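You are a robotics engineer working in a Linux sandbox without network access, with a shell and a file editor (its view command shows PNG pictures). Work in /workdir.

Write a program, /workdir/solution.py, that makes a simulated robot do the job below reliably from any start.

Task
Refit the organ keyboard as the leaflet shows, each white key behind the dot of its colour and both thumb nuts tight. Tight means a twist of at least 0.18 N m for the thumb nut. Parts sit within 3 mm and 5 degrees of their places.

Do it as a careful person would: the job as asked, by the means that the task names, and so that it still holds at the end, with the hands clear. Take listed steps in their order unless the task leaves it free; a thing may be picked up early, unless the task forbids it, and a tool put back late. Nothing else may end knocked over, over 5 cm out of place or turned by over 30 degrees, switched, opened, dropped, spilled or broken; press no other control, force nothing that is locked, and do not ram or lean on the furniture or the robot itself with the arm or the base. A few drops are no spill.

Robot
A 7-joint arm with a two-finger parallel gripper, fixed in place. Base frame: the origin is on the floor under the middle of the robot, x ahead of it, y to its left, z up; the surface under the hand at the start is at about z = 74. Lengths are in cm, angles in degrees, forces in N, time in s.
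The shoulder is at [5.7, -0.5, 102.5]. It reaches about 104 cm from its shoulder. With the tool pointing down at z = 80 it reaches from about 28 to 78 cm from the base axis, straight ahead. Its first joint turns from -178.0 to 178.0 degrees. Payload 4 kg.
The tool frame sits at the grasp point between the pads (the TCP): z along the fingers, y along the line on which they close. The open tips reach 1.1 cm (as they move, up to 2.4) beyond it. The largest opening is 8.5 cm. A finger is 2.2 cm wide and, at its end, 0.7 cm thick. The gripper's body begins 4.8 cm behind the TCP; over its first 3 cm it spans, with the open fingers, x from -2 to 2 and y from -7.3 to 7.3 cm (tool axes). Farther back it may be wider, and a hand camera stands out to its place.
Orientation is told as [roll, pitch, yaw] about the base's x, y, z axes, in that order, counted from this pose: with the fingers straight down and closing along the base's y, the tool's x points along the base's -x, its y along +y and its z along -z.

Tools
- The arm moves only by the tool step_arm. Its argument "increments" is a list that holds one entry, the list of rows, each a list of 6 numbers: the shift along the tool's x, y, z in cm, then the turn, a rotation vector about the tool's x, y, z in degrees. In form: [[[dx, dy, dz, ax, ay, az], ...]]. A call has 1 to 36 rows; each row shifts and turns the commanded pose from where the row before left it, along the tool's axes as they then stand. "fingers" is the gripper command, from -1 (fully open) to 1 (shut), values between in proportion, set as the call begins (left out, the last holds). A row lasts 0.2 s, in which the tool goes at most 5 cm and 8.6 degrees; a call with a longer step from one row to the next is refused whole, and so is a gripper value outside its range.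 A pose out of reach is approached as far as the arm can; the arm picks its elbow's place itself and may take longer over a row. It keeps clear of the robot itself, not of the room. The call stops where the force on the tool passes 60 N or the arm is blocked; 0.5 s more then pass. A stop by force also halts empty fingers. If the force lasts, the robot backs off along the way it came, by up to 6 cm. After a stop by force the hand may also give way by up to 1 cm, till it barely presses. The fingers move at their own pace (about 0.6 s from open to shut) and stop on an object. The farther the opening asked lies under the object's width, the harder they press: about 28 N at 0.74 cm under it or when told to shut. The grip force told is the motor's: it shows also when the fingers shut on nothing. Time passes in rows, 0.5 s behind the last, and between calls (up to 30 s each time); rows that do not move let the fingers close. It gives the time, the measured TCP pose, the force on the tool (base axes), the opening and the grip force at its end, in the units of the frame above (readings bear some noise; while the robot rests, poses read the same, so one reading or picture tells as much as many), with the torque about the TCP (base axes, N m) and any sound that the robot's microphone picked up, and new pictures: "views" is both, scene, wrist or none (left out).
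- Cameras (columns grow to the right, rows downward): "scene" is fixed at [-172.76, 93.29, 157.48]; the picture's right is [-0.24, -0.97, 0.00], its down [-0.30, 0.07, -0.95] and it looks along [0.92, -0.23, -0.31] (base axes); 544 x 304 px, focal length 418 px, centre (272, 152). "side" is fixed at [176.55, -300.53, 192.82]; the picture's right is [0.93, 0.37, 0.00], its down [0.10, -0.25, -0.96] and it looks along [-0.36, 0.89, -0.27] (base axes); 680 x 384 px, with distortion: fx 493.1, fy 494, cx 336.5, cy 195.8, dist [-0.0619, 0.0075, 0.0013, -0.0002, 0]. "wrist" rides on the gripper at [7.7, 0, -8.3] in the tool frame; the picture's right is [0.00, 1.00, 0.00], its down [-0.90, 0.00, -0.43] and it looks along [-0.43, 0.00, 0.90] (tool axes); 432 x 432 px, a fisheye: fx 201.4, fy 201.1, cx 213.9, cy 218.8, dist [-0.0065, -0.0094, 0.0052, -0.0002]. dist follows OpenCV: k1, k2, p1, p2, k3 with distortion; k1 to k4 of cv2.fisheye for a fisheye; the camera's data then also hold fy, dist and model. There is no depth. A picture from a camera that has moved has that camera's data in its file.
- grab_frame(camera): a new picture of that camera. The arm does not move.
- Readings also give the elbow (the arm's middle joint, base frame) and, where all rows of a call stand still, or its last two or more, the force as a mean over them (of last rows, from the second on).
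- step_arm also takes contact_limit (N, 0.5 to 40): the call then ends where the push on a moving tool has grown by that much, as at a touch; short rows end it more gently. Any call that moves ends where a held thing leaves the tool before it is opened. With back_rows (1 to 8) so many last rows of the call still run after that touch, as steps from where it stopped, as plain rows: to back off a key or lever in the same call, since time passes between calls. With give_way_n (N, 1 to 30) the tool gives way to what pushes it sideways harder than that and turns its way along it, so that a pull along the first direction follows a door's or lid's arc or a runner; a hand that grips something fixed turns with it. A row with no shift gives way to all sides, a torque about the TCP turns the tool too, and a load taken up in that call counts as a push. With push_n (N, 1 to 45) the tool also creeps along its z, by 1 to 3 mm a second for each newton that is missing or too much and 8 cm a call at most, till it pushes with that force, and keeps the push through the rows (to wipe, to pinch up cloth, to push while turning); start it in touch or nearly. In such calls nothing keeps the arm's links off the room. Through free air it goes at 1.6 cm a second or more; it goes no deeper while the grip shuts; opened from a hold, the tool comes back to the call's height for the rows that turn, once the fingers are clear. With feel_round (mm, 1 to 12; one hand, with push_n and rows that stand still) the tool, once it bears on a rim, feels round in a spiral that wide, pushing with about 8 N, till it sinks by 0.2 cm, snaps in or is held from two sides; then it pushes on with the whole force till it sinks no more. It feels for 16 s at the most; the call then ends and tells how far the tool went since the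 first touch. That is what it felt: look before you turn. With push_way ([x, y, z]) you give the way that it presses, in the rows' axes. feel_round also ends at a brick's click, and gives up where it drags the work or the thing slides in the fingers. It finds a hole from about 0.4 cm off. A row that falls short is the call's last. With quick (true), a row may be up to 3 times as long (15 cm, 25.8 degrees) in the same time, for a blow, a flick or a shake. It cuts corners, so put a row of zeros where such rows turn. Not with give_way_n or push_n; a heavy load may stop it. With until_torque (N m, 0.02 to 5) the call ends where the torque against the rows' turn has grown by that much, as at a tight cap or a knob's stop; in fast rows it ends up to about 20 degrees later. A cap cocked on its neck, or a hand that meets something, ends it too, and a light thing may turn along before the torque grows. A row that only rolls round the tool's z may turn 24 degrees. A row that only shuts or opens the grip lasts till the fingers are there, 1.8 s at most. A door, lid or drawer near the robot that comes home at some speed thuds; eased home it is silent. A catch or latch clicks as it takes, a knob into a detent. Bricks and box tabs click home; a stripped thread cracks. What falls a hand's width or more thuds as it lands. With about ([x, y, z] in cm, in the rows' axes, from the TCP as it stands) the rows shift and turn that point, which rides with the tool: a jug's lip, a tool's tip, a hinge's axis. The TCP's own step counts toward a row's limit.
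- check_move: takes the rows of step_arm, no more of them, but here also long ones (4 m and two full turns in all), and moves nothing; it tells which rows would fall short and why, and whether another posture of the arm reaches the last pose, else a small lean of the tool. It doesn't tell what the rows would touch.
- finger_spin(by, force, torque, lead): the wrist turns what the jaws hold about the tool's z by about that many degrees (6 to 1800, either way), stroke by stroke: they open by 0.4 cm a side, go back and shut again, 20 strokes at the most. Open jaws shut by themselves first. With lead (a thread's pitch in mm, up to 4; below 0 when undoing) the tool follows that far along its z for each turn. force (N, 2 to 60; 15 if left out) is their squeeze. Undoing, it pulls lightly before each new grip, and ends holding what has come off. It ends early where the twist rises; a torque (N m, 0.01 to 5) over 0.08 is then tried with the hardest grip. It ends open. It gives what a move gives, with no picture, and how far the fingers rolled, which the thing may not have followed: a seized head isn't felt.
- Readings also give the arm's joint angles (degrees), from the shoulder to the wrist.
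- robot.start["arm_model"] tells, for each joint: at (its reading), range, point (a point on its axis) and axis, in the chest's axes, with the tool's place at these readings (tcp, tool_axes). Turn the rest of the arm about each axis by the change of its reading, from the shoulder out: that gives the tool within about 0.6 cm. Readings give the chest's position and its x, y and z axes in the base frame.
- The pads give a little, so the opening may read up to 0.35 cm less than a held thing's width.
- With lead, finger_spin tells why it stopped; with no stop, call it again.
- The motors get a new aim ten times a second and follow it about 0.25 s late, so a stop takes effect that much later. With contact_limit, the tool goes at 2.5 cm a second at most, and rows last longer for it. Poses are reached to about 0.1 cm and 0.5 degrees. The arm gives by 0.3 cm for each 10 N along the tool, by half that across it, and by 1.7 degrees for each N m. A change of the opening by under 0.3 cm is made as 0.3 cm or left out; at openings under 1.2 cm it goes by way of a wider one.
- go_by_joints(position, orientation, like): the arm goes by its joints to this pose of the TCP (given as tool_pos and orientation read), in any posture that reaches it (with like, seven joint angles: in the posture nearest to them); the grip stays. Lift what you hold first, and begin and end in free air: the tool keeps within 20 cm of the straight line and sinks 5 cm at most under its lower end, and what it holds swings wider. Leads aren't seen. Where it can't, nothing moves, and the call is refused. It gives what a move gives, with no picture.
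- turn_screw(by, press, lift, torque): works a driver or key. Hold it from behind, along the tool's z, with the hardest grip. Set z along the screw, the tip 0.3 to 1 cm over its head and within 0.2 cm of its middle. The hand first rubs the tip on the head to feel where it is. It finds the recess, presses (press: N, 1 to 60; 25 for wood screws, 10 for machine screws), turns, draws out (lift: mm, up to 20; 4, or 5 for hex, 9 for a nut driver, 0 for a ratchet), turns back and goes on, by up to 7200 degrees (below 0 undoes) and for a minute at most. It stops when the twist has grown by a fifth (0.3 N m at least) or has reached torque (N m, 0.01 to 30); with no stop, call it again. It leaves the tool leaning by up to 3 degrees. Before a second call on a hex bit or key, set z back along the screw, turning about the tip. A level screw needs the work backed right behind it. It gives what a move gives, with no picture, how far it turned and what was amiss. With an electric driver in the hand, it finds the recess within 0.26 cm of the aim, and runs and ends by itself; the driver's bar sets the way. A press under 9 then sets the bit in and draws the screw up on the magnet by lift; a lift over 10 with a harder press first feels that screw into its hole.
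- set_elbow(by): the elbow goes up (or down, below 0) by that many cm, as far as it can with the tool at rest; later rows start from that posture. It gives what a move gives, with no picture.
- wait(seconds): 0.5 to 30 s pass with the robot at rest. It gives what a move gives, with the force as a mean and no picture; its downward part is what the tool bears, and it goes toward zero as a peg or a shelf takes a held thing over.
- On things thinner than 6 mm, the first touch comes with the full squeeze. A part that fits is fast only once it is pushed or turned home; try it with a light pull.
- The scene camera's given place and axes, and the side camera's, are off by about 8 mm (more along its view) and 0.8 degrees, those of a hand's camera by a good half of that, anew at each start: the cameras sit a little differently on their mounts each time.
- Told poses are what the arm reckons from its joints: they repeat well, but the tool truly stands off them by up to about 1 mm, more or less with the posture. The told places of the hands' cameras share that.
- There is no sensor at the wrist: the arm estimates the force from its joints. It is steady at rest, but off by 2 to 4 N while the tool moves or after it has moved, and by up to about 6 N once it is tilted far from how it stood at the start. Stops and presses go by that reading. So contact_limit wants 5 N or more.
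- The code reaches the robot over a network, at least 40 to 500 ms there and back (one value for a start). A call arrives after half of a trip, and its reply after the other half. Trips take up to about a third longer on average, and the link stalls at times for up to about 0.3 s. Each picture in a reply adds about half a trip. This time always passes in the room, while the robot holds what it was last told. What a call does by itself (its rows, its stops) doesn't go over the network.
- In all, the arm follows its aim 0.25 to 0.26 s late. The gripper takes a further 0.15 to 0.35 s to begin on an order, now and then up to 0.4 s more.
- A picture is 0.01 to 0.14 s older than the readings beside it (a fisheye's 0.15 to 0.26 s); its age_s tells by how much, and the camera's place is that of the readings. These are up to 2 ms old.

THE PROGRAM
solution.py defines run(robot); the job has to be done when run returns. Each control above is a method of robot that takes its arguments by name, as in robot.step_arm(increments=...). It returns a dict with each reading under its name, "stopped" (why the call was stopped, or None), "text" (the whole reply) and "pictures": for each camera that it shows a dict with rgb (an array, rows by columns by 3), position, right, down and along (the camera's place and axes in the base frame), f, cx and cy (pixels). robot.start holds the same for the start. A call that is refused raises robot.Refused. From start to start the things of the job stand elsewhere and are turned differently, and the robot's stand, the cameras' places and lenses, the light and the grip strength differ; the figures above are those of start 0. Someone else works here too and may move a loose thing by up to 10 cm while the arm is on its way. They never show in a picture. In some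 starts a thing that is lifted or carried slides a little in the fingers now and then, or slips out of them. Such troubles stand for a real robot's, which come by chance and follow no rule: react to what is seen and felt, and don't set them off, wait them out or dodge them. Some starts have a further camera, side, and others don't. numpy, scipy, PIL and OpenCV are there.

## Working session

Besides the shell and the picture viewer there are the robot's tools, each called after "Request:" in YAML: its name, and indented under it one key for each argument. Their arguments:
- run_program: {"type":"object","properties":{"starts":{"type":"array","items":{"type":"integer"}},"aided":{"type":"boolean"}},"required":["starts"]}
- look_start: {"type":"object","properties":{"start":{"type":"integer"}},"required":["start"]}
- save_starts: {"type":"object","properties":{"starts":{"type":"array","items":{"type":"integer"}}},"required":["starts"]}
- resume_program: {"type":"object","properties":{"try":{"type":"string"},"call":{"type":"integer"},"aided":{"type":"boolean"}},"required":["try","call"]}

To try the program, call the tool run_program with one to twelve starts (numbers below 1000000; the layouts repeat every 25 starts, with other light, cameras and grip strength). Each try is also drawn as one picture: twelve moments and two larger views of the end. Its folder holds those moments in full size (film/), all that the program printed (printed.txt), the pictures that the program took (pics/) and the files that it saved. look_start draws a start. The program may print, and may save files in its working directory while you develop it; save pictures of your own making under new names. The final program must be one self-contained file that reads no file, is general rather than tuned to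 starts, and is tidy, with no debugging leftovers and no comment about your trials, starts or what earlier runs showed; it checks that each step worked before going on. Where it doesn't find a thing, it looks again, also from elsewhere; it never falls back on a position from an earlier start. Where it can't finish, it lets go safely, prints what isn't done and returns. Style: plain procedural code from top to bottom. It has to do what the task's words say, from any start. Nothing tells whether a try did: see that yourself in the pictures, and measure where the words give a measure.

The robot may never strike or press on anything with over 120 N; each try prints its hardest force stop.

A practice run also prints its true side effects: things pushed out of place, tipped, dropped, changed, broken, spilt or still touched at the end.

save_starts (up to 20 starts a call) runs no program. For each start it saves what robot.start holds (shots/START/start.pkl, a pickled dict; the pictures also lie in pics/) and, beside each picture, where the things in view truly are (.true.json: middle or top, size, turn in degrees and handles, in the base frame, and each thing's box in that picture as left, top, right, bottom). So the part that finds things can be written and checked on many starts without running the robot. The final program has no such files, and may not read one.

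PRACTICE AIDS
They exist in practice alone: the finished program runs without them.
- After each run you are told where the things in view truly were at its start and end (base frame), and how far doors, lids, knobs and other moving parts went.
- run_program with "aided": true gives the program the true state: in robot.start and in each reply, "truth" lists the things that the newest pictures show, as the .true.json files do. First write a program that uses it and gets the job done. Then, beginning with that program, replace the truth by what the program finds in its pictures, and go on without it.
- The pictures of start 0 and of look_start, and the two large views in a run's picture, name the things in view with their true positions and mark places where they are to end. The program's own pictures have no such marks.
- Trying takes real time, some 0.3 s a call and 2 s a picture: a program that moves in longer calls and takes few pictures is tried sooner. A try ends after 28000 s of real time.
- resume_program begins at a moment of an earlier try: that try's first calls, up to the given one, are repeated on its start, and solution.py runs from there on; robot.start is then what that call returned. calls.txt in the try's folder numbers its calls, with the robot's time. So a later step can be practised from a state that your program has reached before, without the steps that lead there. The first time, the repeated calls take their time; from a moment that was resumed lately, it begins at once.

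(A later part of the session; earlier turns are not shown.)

```bash
cd /workdir && cat src/c_detect.py src/d_motion.py
```

```text
# ---------------------------------------------------------------- finding things on the table

CELL = 0.25                                       # of the table maps
ON_TABLE = (1.0, 1.0, 0.1, 0.3, 0.3, 6.0)         # how well a thing's pose is known before it is fitted


def table_map(view, table_z):
    """The picture as a map seen from above: where it shows table, white, black, brass and other things."""
    eye = view["camera"][:3, 3]
    half = round(min(1.3 * (eye[2] - table_z), 42) / CELL)
    x, y = np.meshgrid(*[np.arange(-half, half + 1) * CELL] * 2)
    places = np.stack([eye[0] + x, eye[1] + y, np.full_like(x, table_z + KEY_HEIGHT)], -1)
    pixels = project(view, places)
    hidden = blocked(view["hand"], view["tool"], eye, places[::2, ::2])
    seen = in_picture(view, pixels, 3) & ~hidden.repeat(2, 0).repeat(2, 1)[:len(x), :len(x)]
    rgb = cv2.GaussianBlur(colours_at(view, pixels), (0, 0), 0.5) + 4
    red, green, blue = np.moveaxis(rgb, -1, 0)
    greenish = seen & (green > 1.03 * red) & (green > 1.1 * blue) & (green > 70)
    maps = {"places": places[..., :2], "seen": seen, "table": greenish}
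    if greenish.sum() * CELL ** 2 < 100:
        return maps
    table_red, table_green, table_blue = np.median(rgb[greenish], 0)
    tint = np.log(red / green) - np.log(table_red / table_green)
    maps["table"] = table = seen & (tint < 0.45 * np.log(table_green / table_red)) & (green > 0.42 * table_green)
    around = cv2.blur(np.float32(blue * table), (41, 41)) + 0.01 * table_blue
    around /= cv2.blur(np.float32(table), (41, 41)) + 0.01
    maps["white"] = seen & ~table & (blue > 0.95 * around) & (red < 1.6 * blue)
    maps["black"] = (seen & ~table & (red < 1.5 * green)) * np.clip(1.4 - rgb.max(-1) / table_green, 0.3, 1)
    maps["brass"] = seen & (red > 1.05 * green) & (red < 1.9 * green) & (green > 1.6 * blue) & (red > 0.5 * table_green)
    maps["other"] = seen & ~table
    return maps


def patches(maps, name, width, length, margin, most):
    """Places and turns at which a patch of this colour and size lies surrounded by table."""
    if name not in maps or not maps[name].any():
        return []
    n = len(maps[name])
    size = cv2.getOptimalDFTSize(n + int((length / 2 + 2 * margin) / CELL))
    x, y = np.meshgrid(*[np.float32(np.fft.fftfreq(size) * size * CELL)] * 2)
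    own, table, seen = (fft.rfft2(np.float32(maps[k]), (size, size)) for k in (name, "table", "seen"))
    best, turn = np.zeros((n, n)), np.zeros((n, n))

    def part_of(spectrum, region):
        kernel = fft.rfft2(np.float32(region / region.sum()))
        part, whole = (fft.irfft2(s * kernel, (size, size))[:n, :n] for s in (spectrum, seen))
        return part / np.maximum(whole, 0.8)

    for yaw in [0] if width == length else range(0, 180, 4):
        c, s = np.float32([np.cos(np.radians(yaw)), np.sin(np.radians(yaw))])
        beyond = np.maximum(abs(c * x + s * y) - width / 2, abs(c * y - s * x) - length / 2)
        score = part_of(own, beyond <= 0) * part_of(table, (beyond > margin) & (beyond <= 2 * margin))
        turn[score > best] = yaw
        best = np.maximum(best, score)
    found = []
    while len(found) < most and best.max() > 0.4:
        peak = np.unravel_index(best.argmax(), best.shape)
        c, s = np.cos(np.radians(turn[peak])), np.sin(np.radians(turn[peak]))
        x, y = np.moveaxis(maps["places"] - maps["places"][peak], -1, 0)
        best[(abs(c * x + s * y) < width / 2 + 1.2) & (abs(c * y - s * x) < 0.6 * length + 1)] = 0
        found.append((*maps["places"][peak], turn[peak]))
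    return found


def hue_misses(colours, white):
    """How unlike each of the eight dot colours a colour is."""
    own = np.log((np.asarray(colours) + 25) / (np.asarray(white) + 25))
    known = np.log((DOT_RGB + 25) / 280)
    own, known = own - own.mean(-1, keepdims=True), known - known.mean(-1, keepdims=True)
    size = np.log((np.linalg.norm(own, axis=-1, keepdims=True) + 0.05) / (np.linalg.norm(known, axis=-1) + 0.05))
    return np.linalg.norm(unit(own)[..., None, :] - unit(known), axis=-1) + 0.25 * abs(size)


def dot_misses(view, pose):
    """The same for the dot on a white key; a dot that glare has bleached can only be the pink one."""
    ring = project(view, apply(pose, circle(0, -7.55, KEY_HEIGHT, 0.6)))
    if not in_picture(view, ring, 3).all():
        return np.full(8, 9.0)
    dot = np.median(colours_at(view, ring), 0)
    white = np.median(colours_at(view, project(view, apply(pose, circle(0, -5.6, KEY_HEIGHT, 0.4)))), 0)
    if np.ptp(dot / white) < 0.12:
        return np.r_[np.full(7, 9.0), 0.5]
    return hue_misses(dot, white)


def dots_match(view, pose):
    """The number of the bed's dots that show their colour where this pose puts them."""
    pixels = project(view, apply(pose, [[(i - 3.5) * PITCH, DOT_Y, DOT_Z] for i in range(8)]))
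    misses = hue_misses(colours_at(view, pixels), [255, 245, 230])
    return int((in_picture(view, pixels) & (np.diag(misses) < 0.45))[2:].sum())


def settle(view, form, start, others=()):
    """Fit a thing that lies on the table, from a rough pose."""
    pose, _ = fit(view, form, start, ON_TABLE, others, (7, 5, 3))
    return fit(view, form, frame(*pose[:2, 3], start[2, 3], yaw_of(pose)), ON_TABLE, others, (3, 2, 1.5))


def white_at(view, starts):
    """Which white key lies at about one of these poses: its name, its pose and a merit."""
    best = (None, None, -9.0)
    for start in starts:
        pose, _ = fit(view, WHITES[1], start, ON_TABLE, (), (7, 5, 3))
        misses = np.min([dot_misses(view, pose @ frame(x)) for x in (-0.45, 0, 0.45)], 0)
        for i in np.argsort(misses)[:4]:
            if misses[i] < 1.0:
                place, share = settle(view, WHITES[i], start @ frame(-shank_x(i)))
                miss = dot_misses(view, place)[i]
                if miss < 0.8 and share > 0.65 and share - 0.3 * miss > best[2]:
                    best = COLOURS[i], place, share - 0.3 * miss
    return best


def black_at(view, starts):
    """The black key at about one of these poses; its merit tells how sure its direction is."""
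    nudges = [frame(x, y) for x in (-0.3, 0.3) for y in (-0.5, 0.5)]
    fits = [max((settle(view, BLACK, start @ nudge) for nudge in nudges), key=lambda f: f[1]) for start in starts]
    (_, lesser), (pose, share) = sorted(fits, key=lambda f: f[1])
    return "black" if share > 0.72 else None, pose, share + 3 * min(share - lesser, 0.15) - 0.45


def things_in(view, table_z, wanted):
    """The things that lie upright on the table in a view, as (name, pose, merit)."""
    maps, found = table_map(view, table_z), []

    def both_ways(x, y, yaw):
        return [frame(x, y, table_z, yaw + turn) for turn in (0, 180)]

    if "bed" in wanted:
        for patch in patches(maps, "other", 25.2, 20.7, 1.5, 2):
            for start in both_ways(*patch):
                pose, share = settle(view, BED, settle(view, BED, start)[0])
                if dots_match(view, pose) >= 4 and share > 0.45:
                    found.append(("bed", pose, share))
    if wanted & set(COLOURS):
        for patch in patches(maps, "white", 1.2, 17.9, 0.8, 12):
            found.append(white_at(view, both_ways(*patch)))
    if "rail" in wanted:
        for patch in patches(maps, "other", 1.4, 24.8, 0.7, 6):
            pose, share = settle(view, RAIL, both_ways(*patch)[0])
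            if share > 0.75 and rail_holes(view, pose):
                found.append(("rail", pose, share))
    if "black" in wanted:
        for patch in patches(maps, "black", 1.1, 13.2, 1.2, 7):
            found.append(black_at(view, both_ways(*patch)))
    if "nut" in wanted:
        for patch in patches(maps, "brass", 2.0, 2.0, 1.0, 4):
            pose, share = settle(view, NUT, both_ways(*patch)[0])
            if share > 0.55:
                found.append(("nut", pose, share))
    eye = view["camera"][:3, 3]
    return [(name, pose, share - 0.006 * np.linalg.norm(pose[:3, 3] - eye)) for name, pose, share in found if name in wanted]


def rail_holes(view, pose):
    """Whether the rail's holes, as far as they are in view, are darker than the bar beside them."""
    results = []
    for side in (-1, 1):
        points = apply(pose, [[0, side * STUD_X, RAIL_HEIGHT], [0, side * (STUD_X - 1.2), RAIL_HEIGHT]])
        pixels = project(view, points)
        if in_picture(view, pixels).all() and not blocked(view["hand"], view["tool"], view["camera"][:3, 3], points).any():
            hole, bar = colours_at(view, pixels).sum(1)
            results.append(hole < 0.85 * bar)
    return len(results) == 2 and all(results)

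# ---------------------------------------------------------------- moving the arm

STILL = [0.0] * 6
arm = {}                                 # the robot and what its last reply told
room = {}                                # what has been found out about the table


class Trouble(Exception):
    """A step of the job that could not be done."""


def note(reply):
    """Keep what a reply tells about the arm; poses are brought in line with the camera's told place."""
    reading = TOOL_DOWN.copy()
    reading[:3, :3] = Rotation.from_euler("xyz", reply["orientation"], degrees=True).as_matrix() @ reading[:3, :3]
    reading[:3, 3] = reply["tool_pos"]
    arm.update(opening=reply["grip_width"], joints=reply["joint angles"], force=np.array(reply["ft_force"]))
    if "wrist" in (reply.get("pictures") or {}):
        arm["view"] = make_view(reply["pictures"]["wrist"], arm["opening"], arm["correction"])
        arm["bias"] = inverse(reading) @ arm["view"]["tool"]
    arm["pose"] = reading @ arm["bias"]
    return reply


def step(rows, **options):
    rows = [[float(v) for v in row] for row in rows]
    return note(arm["robot"].step_arm(increments=[rows], **options))


def look():
    """A picture taken at rest."""
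    step([STILL] * 2, views="wrist")
    return arm["view"]


def set_fingers(opening):
    step([STILL] * 4, fingers=float(np.clip(1 - 2 * opening / 8.5, -1, 1)))


def eased(steps):
    """Fractions of the way for a move of this many full-speed rows, begun and ended gently."""
    n = int(np.ceil(steps)) + 3
    speed = np.minimum(np.minimum(np.arange(1, n + 1), np.arange(n, 0, -1)), 4)
    return np.cumsum(speed) / speed.sum()


def follow(poses, **options):
    """Take the tool through these poses; tells whether it arrived."""
    for first in range(0, len(poses), 36):
        part = poses[first:first + 36]
        reply = step([untwist(inverse(a) @ b) for a, b in zip([arm["pose"]] + part, part)], **options)
        miss = untwist(inverse(arm["pose"]) @ part[-1])
        if reply["stopped"] or np.linalg.norm(miss[:3]) > 0.8 or np.linalg.norm(miss[3:]) > 3:
            return False
    return True


def move(goal, pace=2.5, **options):
    """Go straight to a pose nearby, by `pace` cm a row."""
    start = arm["pose"]
    way = untwist(inverse(start) @ goal)
    steps = max(np.linalg.norm(way[:3]) / pace, np.linalg.norm(way[3:]) / 6)
    return follow([start @ twist(share * way) for share in eased(steps)], **options)


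def polar(pose):
    """A tool pose as bearing, distance from the arm's axis, height, wrist roll and two leans."""
    x, y = pose[:2, 3] - ARM_AXIS
    bearing = np.degrees(np.arctan2(y, x))
    local = frame(yaw=-bearing) @ pose @ TOOL_DOWN
    lean = np.degrees(np.arccos(np.clip(local[2, 2], -1, 1))) * unit(np.cross([0, 0, 1], local[:3, 2]))
    roll = yaw_of(twist([0, 0, 0, *-lean]) @ local) - 180
    return np.array([bearing, np.hypot(x, y), pose[2, 3], wrap(roll), lean[0], lean[1]])


def from_polar(bearing, distance, height, roll, lean_x=0.0, lean_y=0.0):
    return (frame(*ARM_AXIS, 0, bearing) @ twist([distance, 0, height, lean_x, lean_y, 0])
            @ frame(yaw=roll + 180) @ TOOL_DOWN)


def swing(here, there):
    """Go from one polar pose to another in a straight line, which bends only to keep off the arm's foot."""
    shares = np.linspace(0, 1, 41)[:, None]
    ends = [from_polar(*p)[:2, 3] - ARM_AXIS for p in (here, there)]
    x, y = (ends[0] + shares * (ends[1] - ends[0])).T
    path = here + shares * (there - here)
    path[:, 0] = np.degrees(np.arctan2(y, x))
    path[:, 1] = np.maximum(np.hypot(x, y), min(here[1], there[1], 34))
    poses = [from_polar(*p) for p in path]
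    ways = np.array([untwist(inverse(a) @ b) for a, b in zip(poses, poses[1:])])
    rows = np.r_[0, np.cumsum(np.maximum(np.linalg.norm(ways[:, :3], axis=1) / 4, np.linalg.norm(ways[:, 3:], axis=1) / 7.5))]
    if rows[-1] < 0.1:
        return True
    return follow([from_polar(*[np.interp(share * rows[-1], rows, column) for column in path.T]) for share in eased(rows[-1])])


def in_lane(point):
    """A polar pose drawn in, where it lies farther out, to the line along the table through the bed."""
    place = from_polar(*point)[:2, 3]
    outward, depth = room["lane"]
    place -= outward * max(place @ outward - depth, 0)
    return np.r_[polar(frame(*place))[:2], point[2:4], 0, 0]


def travel(goal, clearance):
    """Rise, go over to the goal with the TCP at least `clearance` over the table, and sink to it.

    Long ways and turns are made in the lane, clear of the leaflet behind the bed.
    Tells whether the tool arrived.
    """
    here, there = polar(arm["pose"]), polar(goal)
    here[3] = arm["joints"][6] + wrap(here[3] - arm["joints"][6])
    short_way = here[3] + wrap(there[3] - here[3])
    if abs(short_way) < (195 if there[1] < 60 else 176) or abs(short_way - here[3]) < 8:
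        there[3] = short_way
    height = max(room["table_z"] + clearance, here[2], there[2])
    legs = [np.r_[p[:2], height, p[3:]] for p in (here, there)]
    if abs(there[0] - here[0]) > 10 or abs(there[3] - here[3]) > 25:
        legs[1:1] = [in_lane(p) for p in legs]
    legs = [here] + legs + [there]
    return all(swing(a, b) for a, b in zip(legs, legs[1:]))


def straighten_arm():
    """Bring the elbow back up where turns of the wrist have swung it aside."""
    if abs(arm["joints"][2]) > 35:
        note(arm["robot"].set_elbow(by=15.0))


def begin(robot):
    arm.update(robot=robot, correction=np.eye(4), bias=np.eye(4))
    room.update(table_z=TABLE_Z, lane=(np.zeros(2), 0.0), bed=None, loose=[], fitted=[], spots=[])
    note(robot.start)
```

```bash
cd /workdir && cat src/e_survey.py src/f_handle.py src/g_fit.py; cat dev/hook.py dev/x5.py dev/build.sh dev/lg.py
```

```text
# ---------------------------------------------------------------- getting to know the table

OVER_HEAD = frame(yaw=90) @ TOOL_DOWN             # jaws across a part, the camera over its front
PARTS = set(COLOURS) | {"black", "rail", "nut"}
ON_PLACE = (0.5, 0.5, 0.04, 0.1, 0.1, 1.5)        # how well the bed's pose is known before it is fitted


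def table_beyond(view, bearing, side):
    """Whether the table goes on to this side of a bearing."""
    maps = table_map(view, room["table_z"])
    x, y = np.moveaxis(maps["places"] - ARM_AXIS, -1, 0)
    beyond = (side * (np.degrees(np.arctan2(y, x)) - bearing) > 8) & (np.hypot(x, y) < 75)
    return (maps["table"] & beyond).sum() * CELL ** 2 > 150


def sweep(distance, roll):
    """Pictures of the whole table from high above."""
    views, first = [], polar(arm["pose"])[0]
    set_fingers(8.5)
    for side in (1, -1):
        for bearing in np.arange(first + 9 * side, 130 * side, 18 * side):
            travel(from_polar(bearing, distance, room["table_z"] + 24, roll), 24)
            views.append(look())
            if not table_beyond(views[-1], bearing + 0.11 * roll, side):
                break
    return views


def gap_to(thing, points):
    """How far points lie, seen from above, outside a thing's outline."""
    name, pose = thing[:2]
    return np.linalg.norm(np.clip(abs(apply(inverse(pose), points)[..., :2]) - HALF_SIZES[name], 0, None), axis=-1)


def list_parts(views):
    """Make the list of the loose parts anew, each from the view that shows it best."""
    found = []
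    for view in views:
        view["camera"] = view["told"] @ arm["correction"]
        found += things_in(view, room["table_z"], PARTS)
    room["loose"] = []
    for name, pose, merit in sorted(found, key=lambda thing: -thing[2]):
        clash = any(gap_to(other, pose[:3, 3]) < 0.6 for other in room["loose"] + [("bed", room["bed"])])
        twin = name not in ("black", "nut") and any(other[0] == name for other in room["loose"])
        if not clash and not twin:
            room["loose"].append((name, pose, merit))


def set_lane():
    """The line along the table through the bed, from the way the parts are spread out."""
    places = np.array([thing[1][:2, 3] for thing in room["loose"]] + [room["bed"][:2, 3]])
    outward = np.linalg.svd(places - places.mean(0))[2][-1] if len(places) > 8 else unit(places[-1] - ARM_AXIS)
    outward *= np.sign(outward @ (places[-1] - ARM_AXIS))
    room["lane"] = outward, outward @ places[-1]


def fitted_parts():
    return [(FORMS[name], room["bed"] @ seat) for name, seat in room["fitted"]]


def measure_bed(view, held=()):
    """Bring the bed's pose up to date from a view; tells whether it was found where it had been."""
    start = frame(*room["bed"][:2, 3], room["table_z"], yaw_of(room["bed"]))
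    pose, share = fit(view, BED, start, ON_PLACE, fitted_parts() + list(held))
    if share > 0.55:
        room["bed"] = pose
    return share > 0.55


def find_bed():
    """Look for the bed over its last place, if there is one, and then all over the table."""
    for attempt in range(3):
        if room["bed"] is not None and attempt == 0:
            bearing, distance = polar(room["bed"])[:2]
            travel(from_polar(bearing - 4, min(distance, 55), room["table_z"] + 24, 90), 24)
            views = [look()]
        else:
            views = sweep(45 + 3 * attempt, 90 if attempt != 1 else -90)
        beds = [thing for view in views for thing in things_in(view, room["table_z"], {"bed"})]
        if beds:
            room["bed"] = max(beds, key=lambda thing: thing[2])[1]
            return views
    raise Trouble("the key bed was not found")


def touch_bed():
    """Measure the table's height by a light touch of the fingertips on the floor of the bed."""
    set_fingers(0)
    spot = room["bed"] @ frame(0, 2.1, BASE_Z + TIP)
    spot = from_polar(*polar(spot)[:3], polar(arm["pose"])[3])
    travel(raised(spot, 6), 9)
    move(raised(spot, 1.0), contact_limit=6.0)
    touched = not move(raised(spot, -1.5), pace=0.15, contact_limit=6.0)
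    if touched:
        room["table_z"] = look()["tool"][2, 3] - TIP - BASE_Z
    move(raised(spot, 7))
    set_fingers(8.5)
    return touched


def calibrate():
    """Find how the camera truly sits on the hand, from views of the bed; tells whether they agreed."""
    sights = []
    for sideways, height, roll in ((0, 16, 130), (7, 12, 90), (-7, 12, 140), (0, 12, 20), (-7, 12, -90), (7, 12, -140)):
        bearing, distance = polar(room["bed"])[:2]
        travel(from_polar(bearing + np.degrees(sideways / distance), distance, room["table_z"] + height, roll), 12)
        view = look()
        pose, _ = fit(view, BED, room["bed"], (1, 1, 1, 1, 1, 2), (), (12, 9, 6, 4, 3))
        pose, share = fit(view, BED, pose, (1, 1, 1, 1, 1, 2))
        if share > 0.6:
            sights.append((view["told"], inverse(view["camera"]) @ pose))
            room["bed"] = frame(*pose[:2, 3], room["table_z"], yaw_of(pose))
    if len(sights) < 5:
        return False

    def misses(guess):
        bed = frame(guess[6], guess[7], room["table_z"], guess[8])
        return np.concatenate([untwist(inverse(bed) @ told @ twist(guess[:6]) @ seen) / [1, 1, 1, 5, 5, 3] for told, seen in sights])

    def solve():
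        best = least_squares(misses, np.r_[np.zeros(6), room["bed"][:2, 3], yaw_of(room["bed"])])
        if abs(best.fun).max() > 0.2:
            return False
        arm["correction"] = twist(best.x[:6])
        room["bed"] = frame(best.x[6], best.x[7], room["table_z"], best.x[8])
        return True

    return solve() and touch_bed() and solve()


def survey():
    """Find the bed, calibrate the camera on it and list the loose parts."""
    views = find_bed()
    for _ in range(4):
        if calibrate():
            list_parts(views)
            set_lane()
            return
        find_bed()
    raise Trouble("the hand camera could not be calibrated")
# ---------------------------------------------------------------- picking up and putting down

REACH, HAND_LENGTH = 68.5, 31.0                   # with the tool down; from the wrist to the TCP
CARRY = 10.5                                      # the TCP's height over the table on the way
IN_HAND = (0.1, 1.0, 0.3, 4.0, 0.4, 0.6)          # how well a held part's pose is known before it is fitted

# Where the fingertips hold a part, and its width there. Keys that go in beside a cheek or
# another key's shank leave no room for a finger; they are held by their top edge.
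GRIPS = {name: (shank_x(i), -0.3, 0.75 if i in (0, 3, 7) else 0.55, SHANKS[i]) for i, name in enumerate(COLOURS)}
GRIPS.update(black=(0, -1.0, 1.35, 1.08), rail=(0, 0, 0.5, 1.6), nut=(0, 0, 0.6, 2.6))


def usual_hold(name):
    """A part's pose in the tool frame when it is held as intended."""
    return inverse(frame(*GRIPS[name][:3]) @ OVER_HEAD @ frame(z=-TIP))


def handy(name, pose):
    """The pose of a part that looks the same when turned, chosen for room round the fingers and an easy wrist."""
    others = [thing for thing in room["loose"] if gap_to(thing, pose[:3, 3]) > 0.3] + [("bed", room["bed"])]

    def merit(turned):
        roll = abs(polar(turned @ OVER_HEAD)[3])
        fingers = apply(turned, [[x, y, 0] for x in (-3.2, -2, 2, 3.2) for y in (-1.1, 1.1)])
        return min(min(gap_to(thing, fingers).min() for thing in others), 1.5) - abs(roll - 140) / 100 - (roll > 165)

    turns = {"rail": (0, 180), "nut": range(0, 360, 10)}.get(name, (0,))
    return max((pose @ frame(yaw=turn) for turn in turns), key=merit)


def grasp_pose(name, pose):
    """The tool's pose for gripping a part; it leans where the part lies beyond the reach of an upright hand."""
    tips = polar(pose @ frame(*GRIPS[name][:3]) @ OVER_HEAD)
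    if tips[1] > 62:
        tips[3] = np.clip(tips[3], -172, 172)
    if tips[1] > REACH:
        tips[5] = -np.degrees(np.arcsin(min((tips[1] - REACH) / HAND_LENGTH, 0.55)))
        lean = np.sin(np.radians(-tips[5]))
        low = lean * (abs(np.sin(np.radians(tips[3]))) * (GRIPS[name][3] / 2 + 1.4) + abs(np.cos(np.radians(tips[3]))) * 1.1)
        tips[2] = max(tips[2] - 0.3, room["table_z"] + 0.2 + low)
    return from_polar(*tips) @ frame(z=-TIP)


def forget(pose):
    room["loose"] = [thing for thing in room["loose"] if gap_to(thing, pose[:3, 3]) > 0.3]


def look_round(name, pose):
    """Look for a part round its last place, from two sides, and bring the list up to date."""
    forget(pose)
    set_fingers(8.5)
    found = []
    for roll in (90, -90):
        above = in_lane(np.r_[polar(pose)[:2], room["table_z"] + 20, roll, 0, 0])
        travel(from_polar(above[0] - 0.03 * roll, *above[1:]), CARRY)
        found += things_in(look(), room["table_z"], {name})
    for thing in sorted(found, key=lambda thing: -thing[2]):
        if all(gap_to(other, thing[1][:3, 3]) > 0.6 for other in room["loose"] + [("bed", room["bed"])]):
            room["loose"].append(thing)


def whereabouts(name):
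    """Where a loose part of this kind was last seen; the table is searched again if none is listed."""
    for distance, roll in ((50, -90), (42, 90), (50, 135), (None, None)):
        listed = [thing for thing in room["loose"] if thing[0] == name]
        if listed:
            return max(listed, key=lambda thing: thing[2])[1]
        if distance is not None:
            list_parts(sweep(min(distance, polar(room["bed"])[1]), roll))
    raise Trouble(f"no loose {name} part was found")


def measure_held(view, name, held):
    """The held part's pose in the tool frame, or None if it is not between the fingers."""
    if abs(arm["opening"] - GRIPS[name][3]) > 0.45:
        return None
    best = (None, 0.0)
    for slide, tip in ((0, 0), (0.7, 0), (-0.7, 0), (0, 6), (0, -6), (1.6, 0), (-1.6, 0), (0, 14), (0, -14)):
        start = view["tool"] @ held @ twist([0, slide, 0, tip, 0, 0])
        pose, _ = fit(view, FORMS[name], start, IN_HAND, (), (7, 5, 3))
        best = max(best, fit(view, FORMS[name], pose, IN_HAND, (), (2, 1.5, 1.5)), key=lambda f: f[1])
        if best[1] > 0.8:
            break
    return inverse(view["tool"]) @ best[0] if best[1] > 0.5 else None


def pick_up(name):
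    """Grip a loose part and lift it; returns its pose in the tool frame, or None if that failed."""
    pose = handy(name, whereabouts(name))
    set_fingers(GRIPS[name][3] + 1.5)
    travel(raised(grasp_pose(name, pose), 7), CARRY)
    straighten_arm()
    for _ in range(3):
        move(raised(grasp_pose(name, pose), 2.8), contact_limit=8.0)
        spread = np.array(ON_TABLE) * [1, 1, 1, 1, 1, 0.01 if name == "nut" else 1]
        seen, share = fit(look(), FORMS[name], pose, spread, (), (6, 4, 3, 2, 1.5))
        if share < 0.6:
            look_round(name, pose)
            return None
        shift, pose = np.linalg.norm(seen[:2, 3] - pose[:2, 3]), frame(*seen[:3, 3], yaw_of(seen))
        if shift < 0.4:
            break
    move(raised(grasp_pose(name, pose), 2.0))
    move(grasp_pose(name, pose), pace=0.4, contact_limit=8.0)
    if arm["pose"][2, 3] > grasp_pose(name, pose)[2, 3] + 0.25:
        move(raised(arm["pose"], 4))
        return None
    set_fingers(0)
    held = untwist(inverse(usual_hold(name)) @ inverse(arm["pose"]) @ pose)
    held = usual_hold(name) @ twist(held * [0, 1, 1, 1, 0, 0])
    move(raised(arm["pose"], 3.0), pace=1.0)
    held = measure_held(look(), name, held)
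    if held is None:
        move(raised(arm["pose"], -2.6), contact_limit=6.0)
        set_fingers(GRIPS[name][3] + 1.5)
        return None
    forget(pose)
    if name in COLOURS:
        room["spots"].append(frame(*pose[:2, 3], room["table_z"], yaw_of(pose)))
    return held


def well_held(name, held):
    """Whether a part sits in the fingers closely enough to what was intended to be fitted."""
    off = abs(untwist(inverse(usual_hold(name)) @ held))
    return off[1] < (0.4 if name == "nut" else 1.2) and off[2] < 0.25 and off[3] < (2.5 if name == "nut" else 5)


def put_down(name, held):
    """Lay the held part on a free spot near the arm, to take it anew."""
    def merit(spot):
        rim = apply(spot, [[0, y, 0] for y in np.linspace(-1, 1, 9) * HALF_SIZES[name][1]])
        gap = min(gap_to(thing, rim).min() for thing in room["loose"] + [("bed", room["bed"])])
        tool = polar(spot @ inverse(held))
        return (min(gap, 4) - np.linalg.norm(spot[:2, 3] - arm["pose"][:2, 3]) / 40 - max(tool[1] - 58, 0) / 3
                - abs(wrap(tool[3] - polar(arm["pose"])[3])) / 200)

    spots = [spot @ frame(0, y, 0, turn) for spot in room["spots"] for y in (-2, 0, 2) for turn in (0, 180)]
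    spot = max(spots, key=merit)
    travel(raised(spot, 3.5) @ inverse(held), CARRY)
    now = measure_held(look(), name, held)
    if now is not None:
        move(raised(spot, 1.0) @ inverse(now), contact_limit=8.0)
        move(raised(spot, -0.3) @ inverse(now), pace=0.2, contact_limit=6.0)
        set_fingers(GRIPS[name][3] + 1.2)
        room["loose"].append((name, spot, 1.0))
    move(raised(arm["pose"], 4))
# ---------------------------------------------------------------- fitting the parts

WHITE_SEATS = [frame((i - 3.5) * PITCH, PIN_Y - WHITE_HOLE_Y, FELT_Z) for i in range(8)]
BLACK_SEATS = [frame(SLOTS[slot], PIN_Y - BLACK_HOLE_Y, FELT_Z) for slot in BLACK_SLOTS]
RAIL_SEAT = frame(0, PIN_Y, CHEEK_Z, 90)
NUT_SEATS = [frame(side * STUD_X, PIN_Y, CHEEK_Z + RAIL_HEIGHT) for side in (-1, 1)]


def end_misses(name, pose, seat):
    """How far the two ends of a part lie from where a seat in the bed wants them, in the seat's axes."""
    ends = [[0, side * 0.9 * HALF_SIZES[name][1], 0] for side in (-1, 1)]
    return apply(inverse(room["bed"] @ seat) @ pose, ends) - ends


def line_up(name, held, seat, tolerance):
    """Steer the held part by sight to a pose over the bed; returns its pose in the tool frame, or None if it is lost."""
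    for _ in range(6):
        move(room["bed"] @ seat @ inverse(held), pace=0.8, contact_limit=10.0)
        view = look()
        held = measure_held(view, name, held)
        if held is None:
            return None
        if not measure_bed(view, [(FORMS[name], view["tool"] @ held)]):
            find_bed()
            travel(room["bed"] @ raised(seat, 2) @ inverse(held), CARRY)
        elif abs(end_misses(name, view["tool"] @ held, seat)[:, :2]).max() < tolerance:
            break
    return held


def seated(view, name, seat):
    """Whether a view shows a part lying in its seat."""
    others = [(FORMS[other], room["bed"] @ place) for other, place in room["fitted"] if place is not seat]
    pose, share = fit(view, FORMS[name], room["bed"] @ seat, (0.2, 0.3, 0.5, 3, 0.5, 1), others, (6, 4, 3, 2, 1.5))
    return share > 0.5 and abs(end_misses(name, pose, seat)).max() < 0.25


def place_key(name, held, seat):
    """Lower a held key onto its pins and let go; tells whether it then lies in its seat."""
    travel(room["bed"] @ raised(seat, 4.5) @ inverse(held), CARRY)
    for attempt in range(5):
        held = line_up(name, held, raised(seat, 3.0), 0.15)
        if held is not None:
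            held = line_up(name, held, raised(seat, 1.5), 0.04)
        if held is None:
            return False
        move(room["bed"] @ raised(seat, -0.15) @ inverse(held), pace=0.12, contact_limit=8.0)
        view = look()
        held = measure_held(view, name, held)
        if held is None:
            return False
        if end_misses(name, view["tool"] @ held, seat)[:, 2].max() < 0.8:
            break
        move(raised(arm["pose"], 1.0))
    set_fingers(GRIPS[name][3] + 0.4)
    move(raised(arm["pose"], 2.0), pace=0.6)
    set_fingers(5)
    view = look()
    measure_bed(view, [(FORMS[name], room["bed"] @ seat)])
    return seated(view, name, seat)


def install(name, seat, place):
    """Fetch a part and fit it, again if it did not go in."""
    for _ in range(8):
        held = pick_up(name)
        if held is None:
            continue
        if not well_held(name, held):
            put_down(name, held)
        elif place(name, held, seat):
            room["fitted"].append((name, seat))
            return
        else:
            raise Trouble(f"the {name} part did not go in")
    raise Trouble(f"the {name} part could not be fitted")


# ======== development hook
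import pickle as _pk, time as _tm, traceback as _tb, sys as _sys
np.set_printoptions(suppress=True, precision=2, linewidth=200)
_log = []; _n = [0]; _truth = {}; _out = open('trace.txt', 'w', buffering=1)
_note = note
def note(reply):
    r = _note(reply)
    chain = [f.name for f in _tb.extract_stack()[:-1] if f.name in globals() and f.name not in ('run', '_run', 'step', 'follow', 'note')]
    extra = [l for l in reply['text'].split('\n') if l.split(':')[0] not in reply and 'joints allow' not in l]
    pic = (reply.get('pictures') or {}).get('wrist')
    if pic is not None:
        _log.append(dict(call=_n[0], tag='/'.join(chain), opening=arm['opening'], correction=arm['correction'].copy(), table_z=room['table_z'],
                         pic={k: (cv2.imencode('.png', v)[1] if k == 'rgb' else v) for k, v in pic.items()}, fits=[], truth=reply.get('truth')))
    if reply.get('truth'): _truth['now'] = reply['truth']
    print(f"  #{_n[0]} t={reply['clock']:.0f} {'/'.join(chain)}{' P%d' % (len(_log) - 1) if pic is not None else ''} p={arm['pose'][:3, 3]} pol={polar(arm['pose'])[[0,1,3,4,5]].round(0)} w={arm['opening']:.2f} F={arm['force']} j3,7={arm['joints'][2]:.0f},{arm['joints'][6]:.0f}",
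          (reply['stopped'] or '')[:70], extra if extra and _n[0] else '', file=_out)
    _n[0] += 1
    return r
def dbg(*a): print('>>', *a, file=_out)
_run = run
def run(robot):
    t = _tm.process_time()
    try:
        _run(robot)
    except Exception:
        print(_tb.format_exc())
    finally:
        print('cpu', _tm.process_time() - t)
        _pk.dump(_log, open('log.pkl', 'wb'))
def _wrap(fname, after):
    f = globals()[fname]
    def g(*a, **k):
        r = f(*a, **k); after(r, *a, **k); return r
    globals()[fname] = g
def _name(form): return [k for k, v in FORMS.items() if v is form][0]
_last = {}
def _fit(r, view, form, *a, **k):
    _last['fit'] = r
    if view is arm.get('view') and _log and _tb.extract_stack()[-3].name not in ('settle', 'white_at'):
        n = _name(form); _log[-1]['fits'] = [f for f in _log[-1]['fits'] if f[0] != n or n in ('black', 'nut') and np.linalg.norm(f[1][:3, 3] - r[0][:3, 3]) > 2] + [(n, r[0])]
_wrap('fit', _fit)
_wrap('measure_held', lambda r, v, n, h: dbg('held', n, None if r is None else untwist(inverse(usual_hold(n)) @ r), 'share %.2f' % _last['fit'][1]))
_wrap('measure_bed', lambda r, *a: dbg('bed', r, untwist(_last['fit'][0]), 'share %.2f' % _last['fit'][1]))
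_wrap('end_misses', lambda r, n, *a: dbg('ends', n, r.ravel()))
_wrap('seated', lambda r, v, n, s: dbg('SEATED', n, r, 'share %.2f' % _last['fit'][1]))
_wrap('calibrate', lambda r: dbg('CAL', r, untwist(arm['correction']), room['table_z'], untwist(room['bed'])))
_wrap('list_parts', lambda r, v: dbg('PARTS', [(n, *np.round([*p[:2, 3], yaw_of(p), m], 1).tolist()) for n, p, m in room['loose']]))
_wrap('pick_up', lambda r, n: dbg('PICK', n, r is not None))
_wrap('put_down', lambda r, n, h: dbg('PUT', n))
_wrap('look_round', lambda r, n, p: dbg('LOOKROUND', n, [(n, *np.round([*p[:2, 3], yaw_of(p), m], 1).tolist()) for k, p, m in room['loose'] if k == n]))
def run(robot):
    begin(robot)
    survey()
    for name, seat in zip(COLOURS, WHITE_SEATS):
        install(name, seat, place_key)
    for seat in BLACK_SEATS:
        install("black", seat, place_key)
    travel(raised(room["bed"], 15) @ OVER_HEAD, 12); look()
#!/bin/bash
# build.sh final | dev [extra.py]
cd /workdir
python3 - "$@" <<'P'
import sys,glob
parts=[open(f).read().strip('\n') for f in sorted(glob.glob('src/[a-z]_*.py'))]
s='\n\n\n'.join(parts)+'\n'
if sys.argv[1]!='final':
    for f in sys.argv[2:]: s+='\n\n'+open(f).read()
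    s+=open('dev/hook.py').read()
compile(s,'s','exec');open('solution.py','w').write(s)
P
import sys;sys.path.insert(0,'dev')
from t1 import *
def load(run):
    L=pickle.load(open(f'/workdir/runs/{run}/log.pkl','rb'))
    for e in L: e['pic']['rgb']=cv2.imdecode(e['pic']['rgb'],1)
    return L
def V(e,cor=None): return make_view(e['pic'],e['opening'],e['correction'] if cor is None else cor)
def sheet(ims,cols,out='/tmp/a.png'):
    h=max(i.shape[0] for i in ims);w=max(i.shape[1] for i in ims)
    ims=[cv2.copyMakeBorder(i,0,h-i.shape[0],0,w-i.shape[1],0) for i in ims];ims+=[ims[0]*0]*(-len(ims)%cols)
    cv2.imwrite(out,np.vstack([np.hstack(ims[i:i+cols]) for i in range(0,len(ims),cols)])[...,::-1])
def label(im,t): cv2.putText(im,t,(4,14),0,.45,(255,255,0),1,cv2.LINE_AA);return im
def show(run,idx,sc=1,cols=4,crop=None):
    L=load(run);sheet([label(draw(V(L[i]),L[i]['fits'] and [(FORMS[n],p,()) for n,p in L[i]['fits']] if sc>1 else [],sc,crop,False),f"P{i} #{L[i]['call']} {L[i]['tag'][-40:]}") for i in idx],cols)
if __name__=='__main__': show(sys.argv[1],eval(sys.argv[2]),**eval('dict(%s)'%(sys.argv[3] if len(sys.argv)>3 else '')))
```

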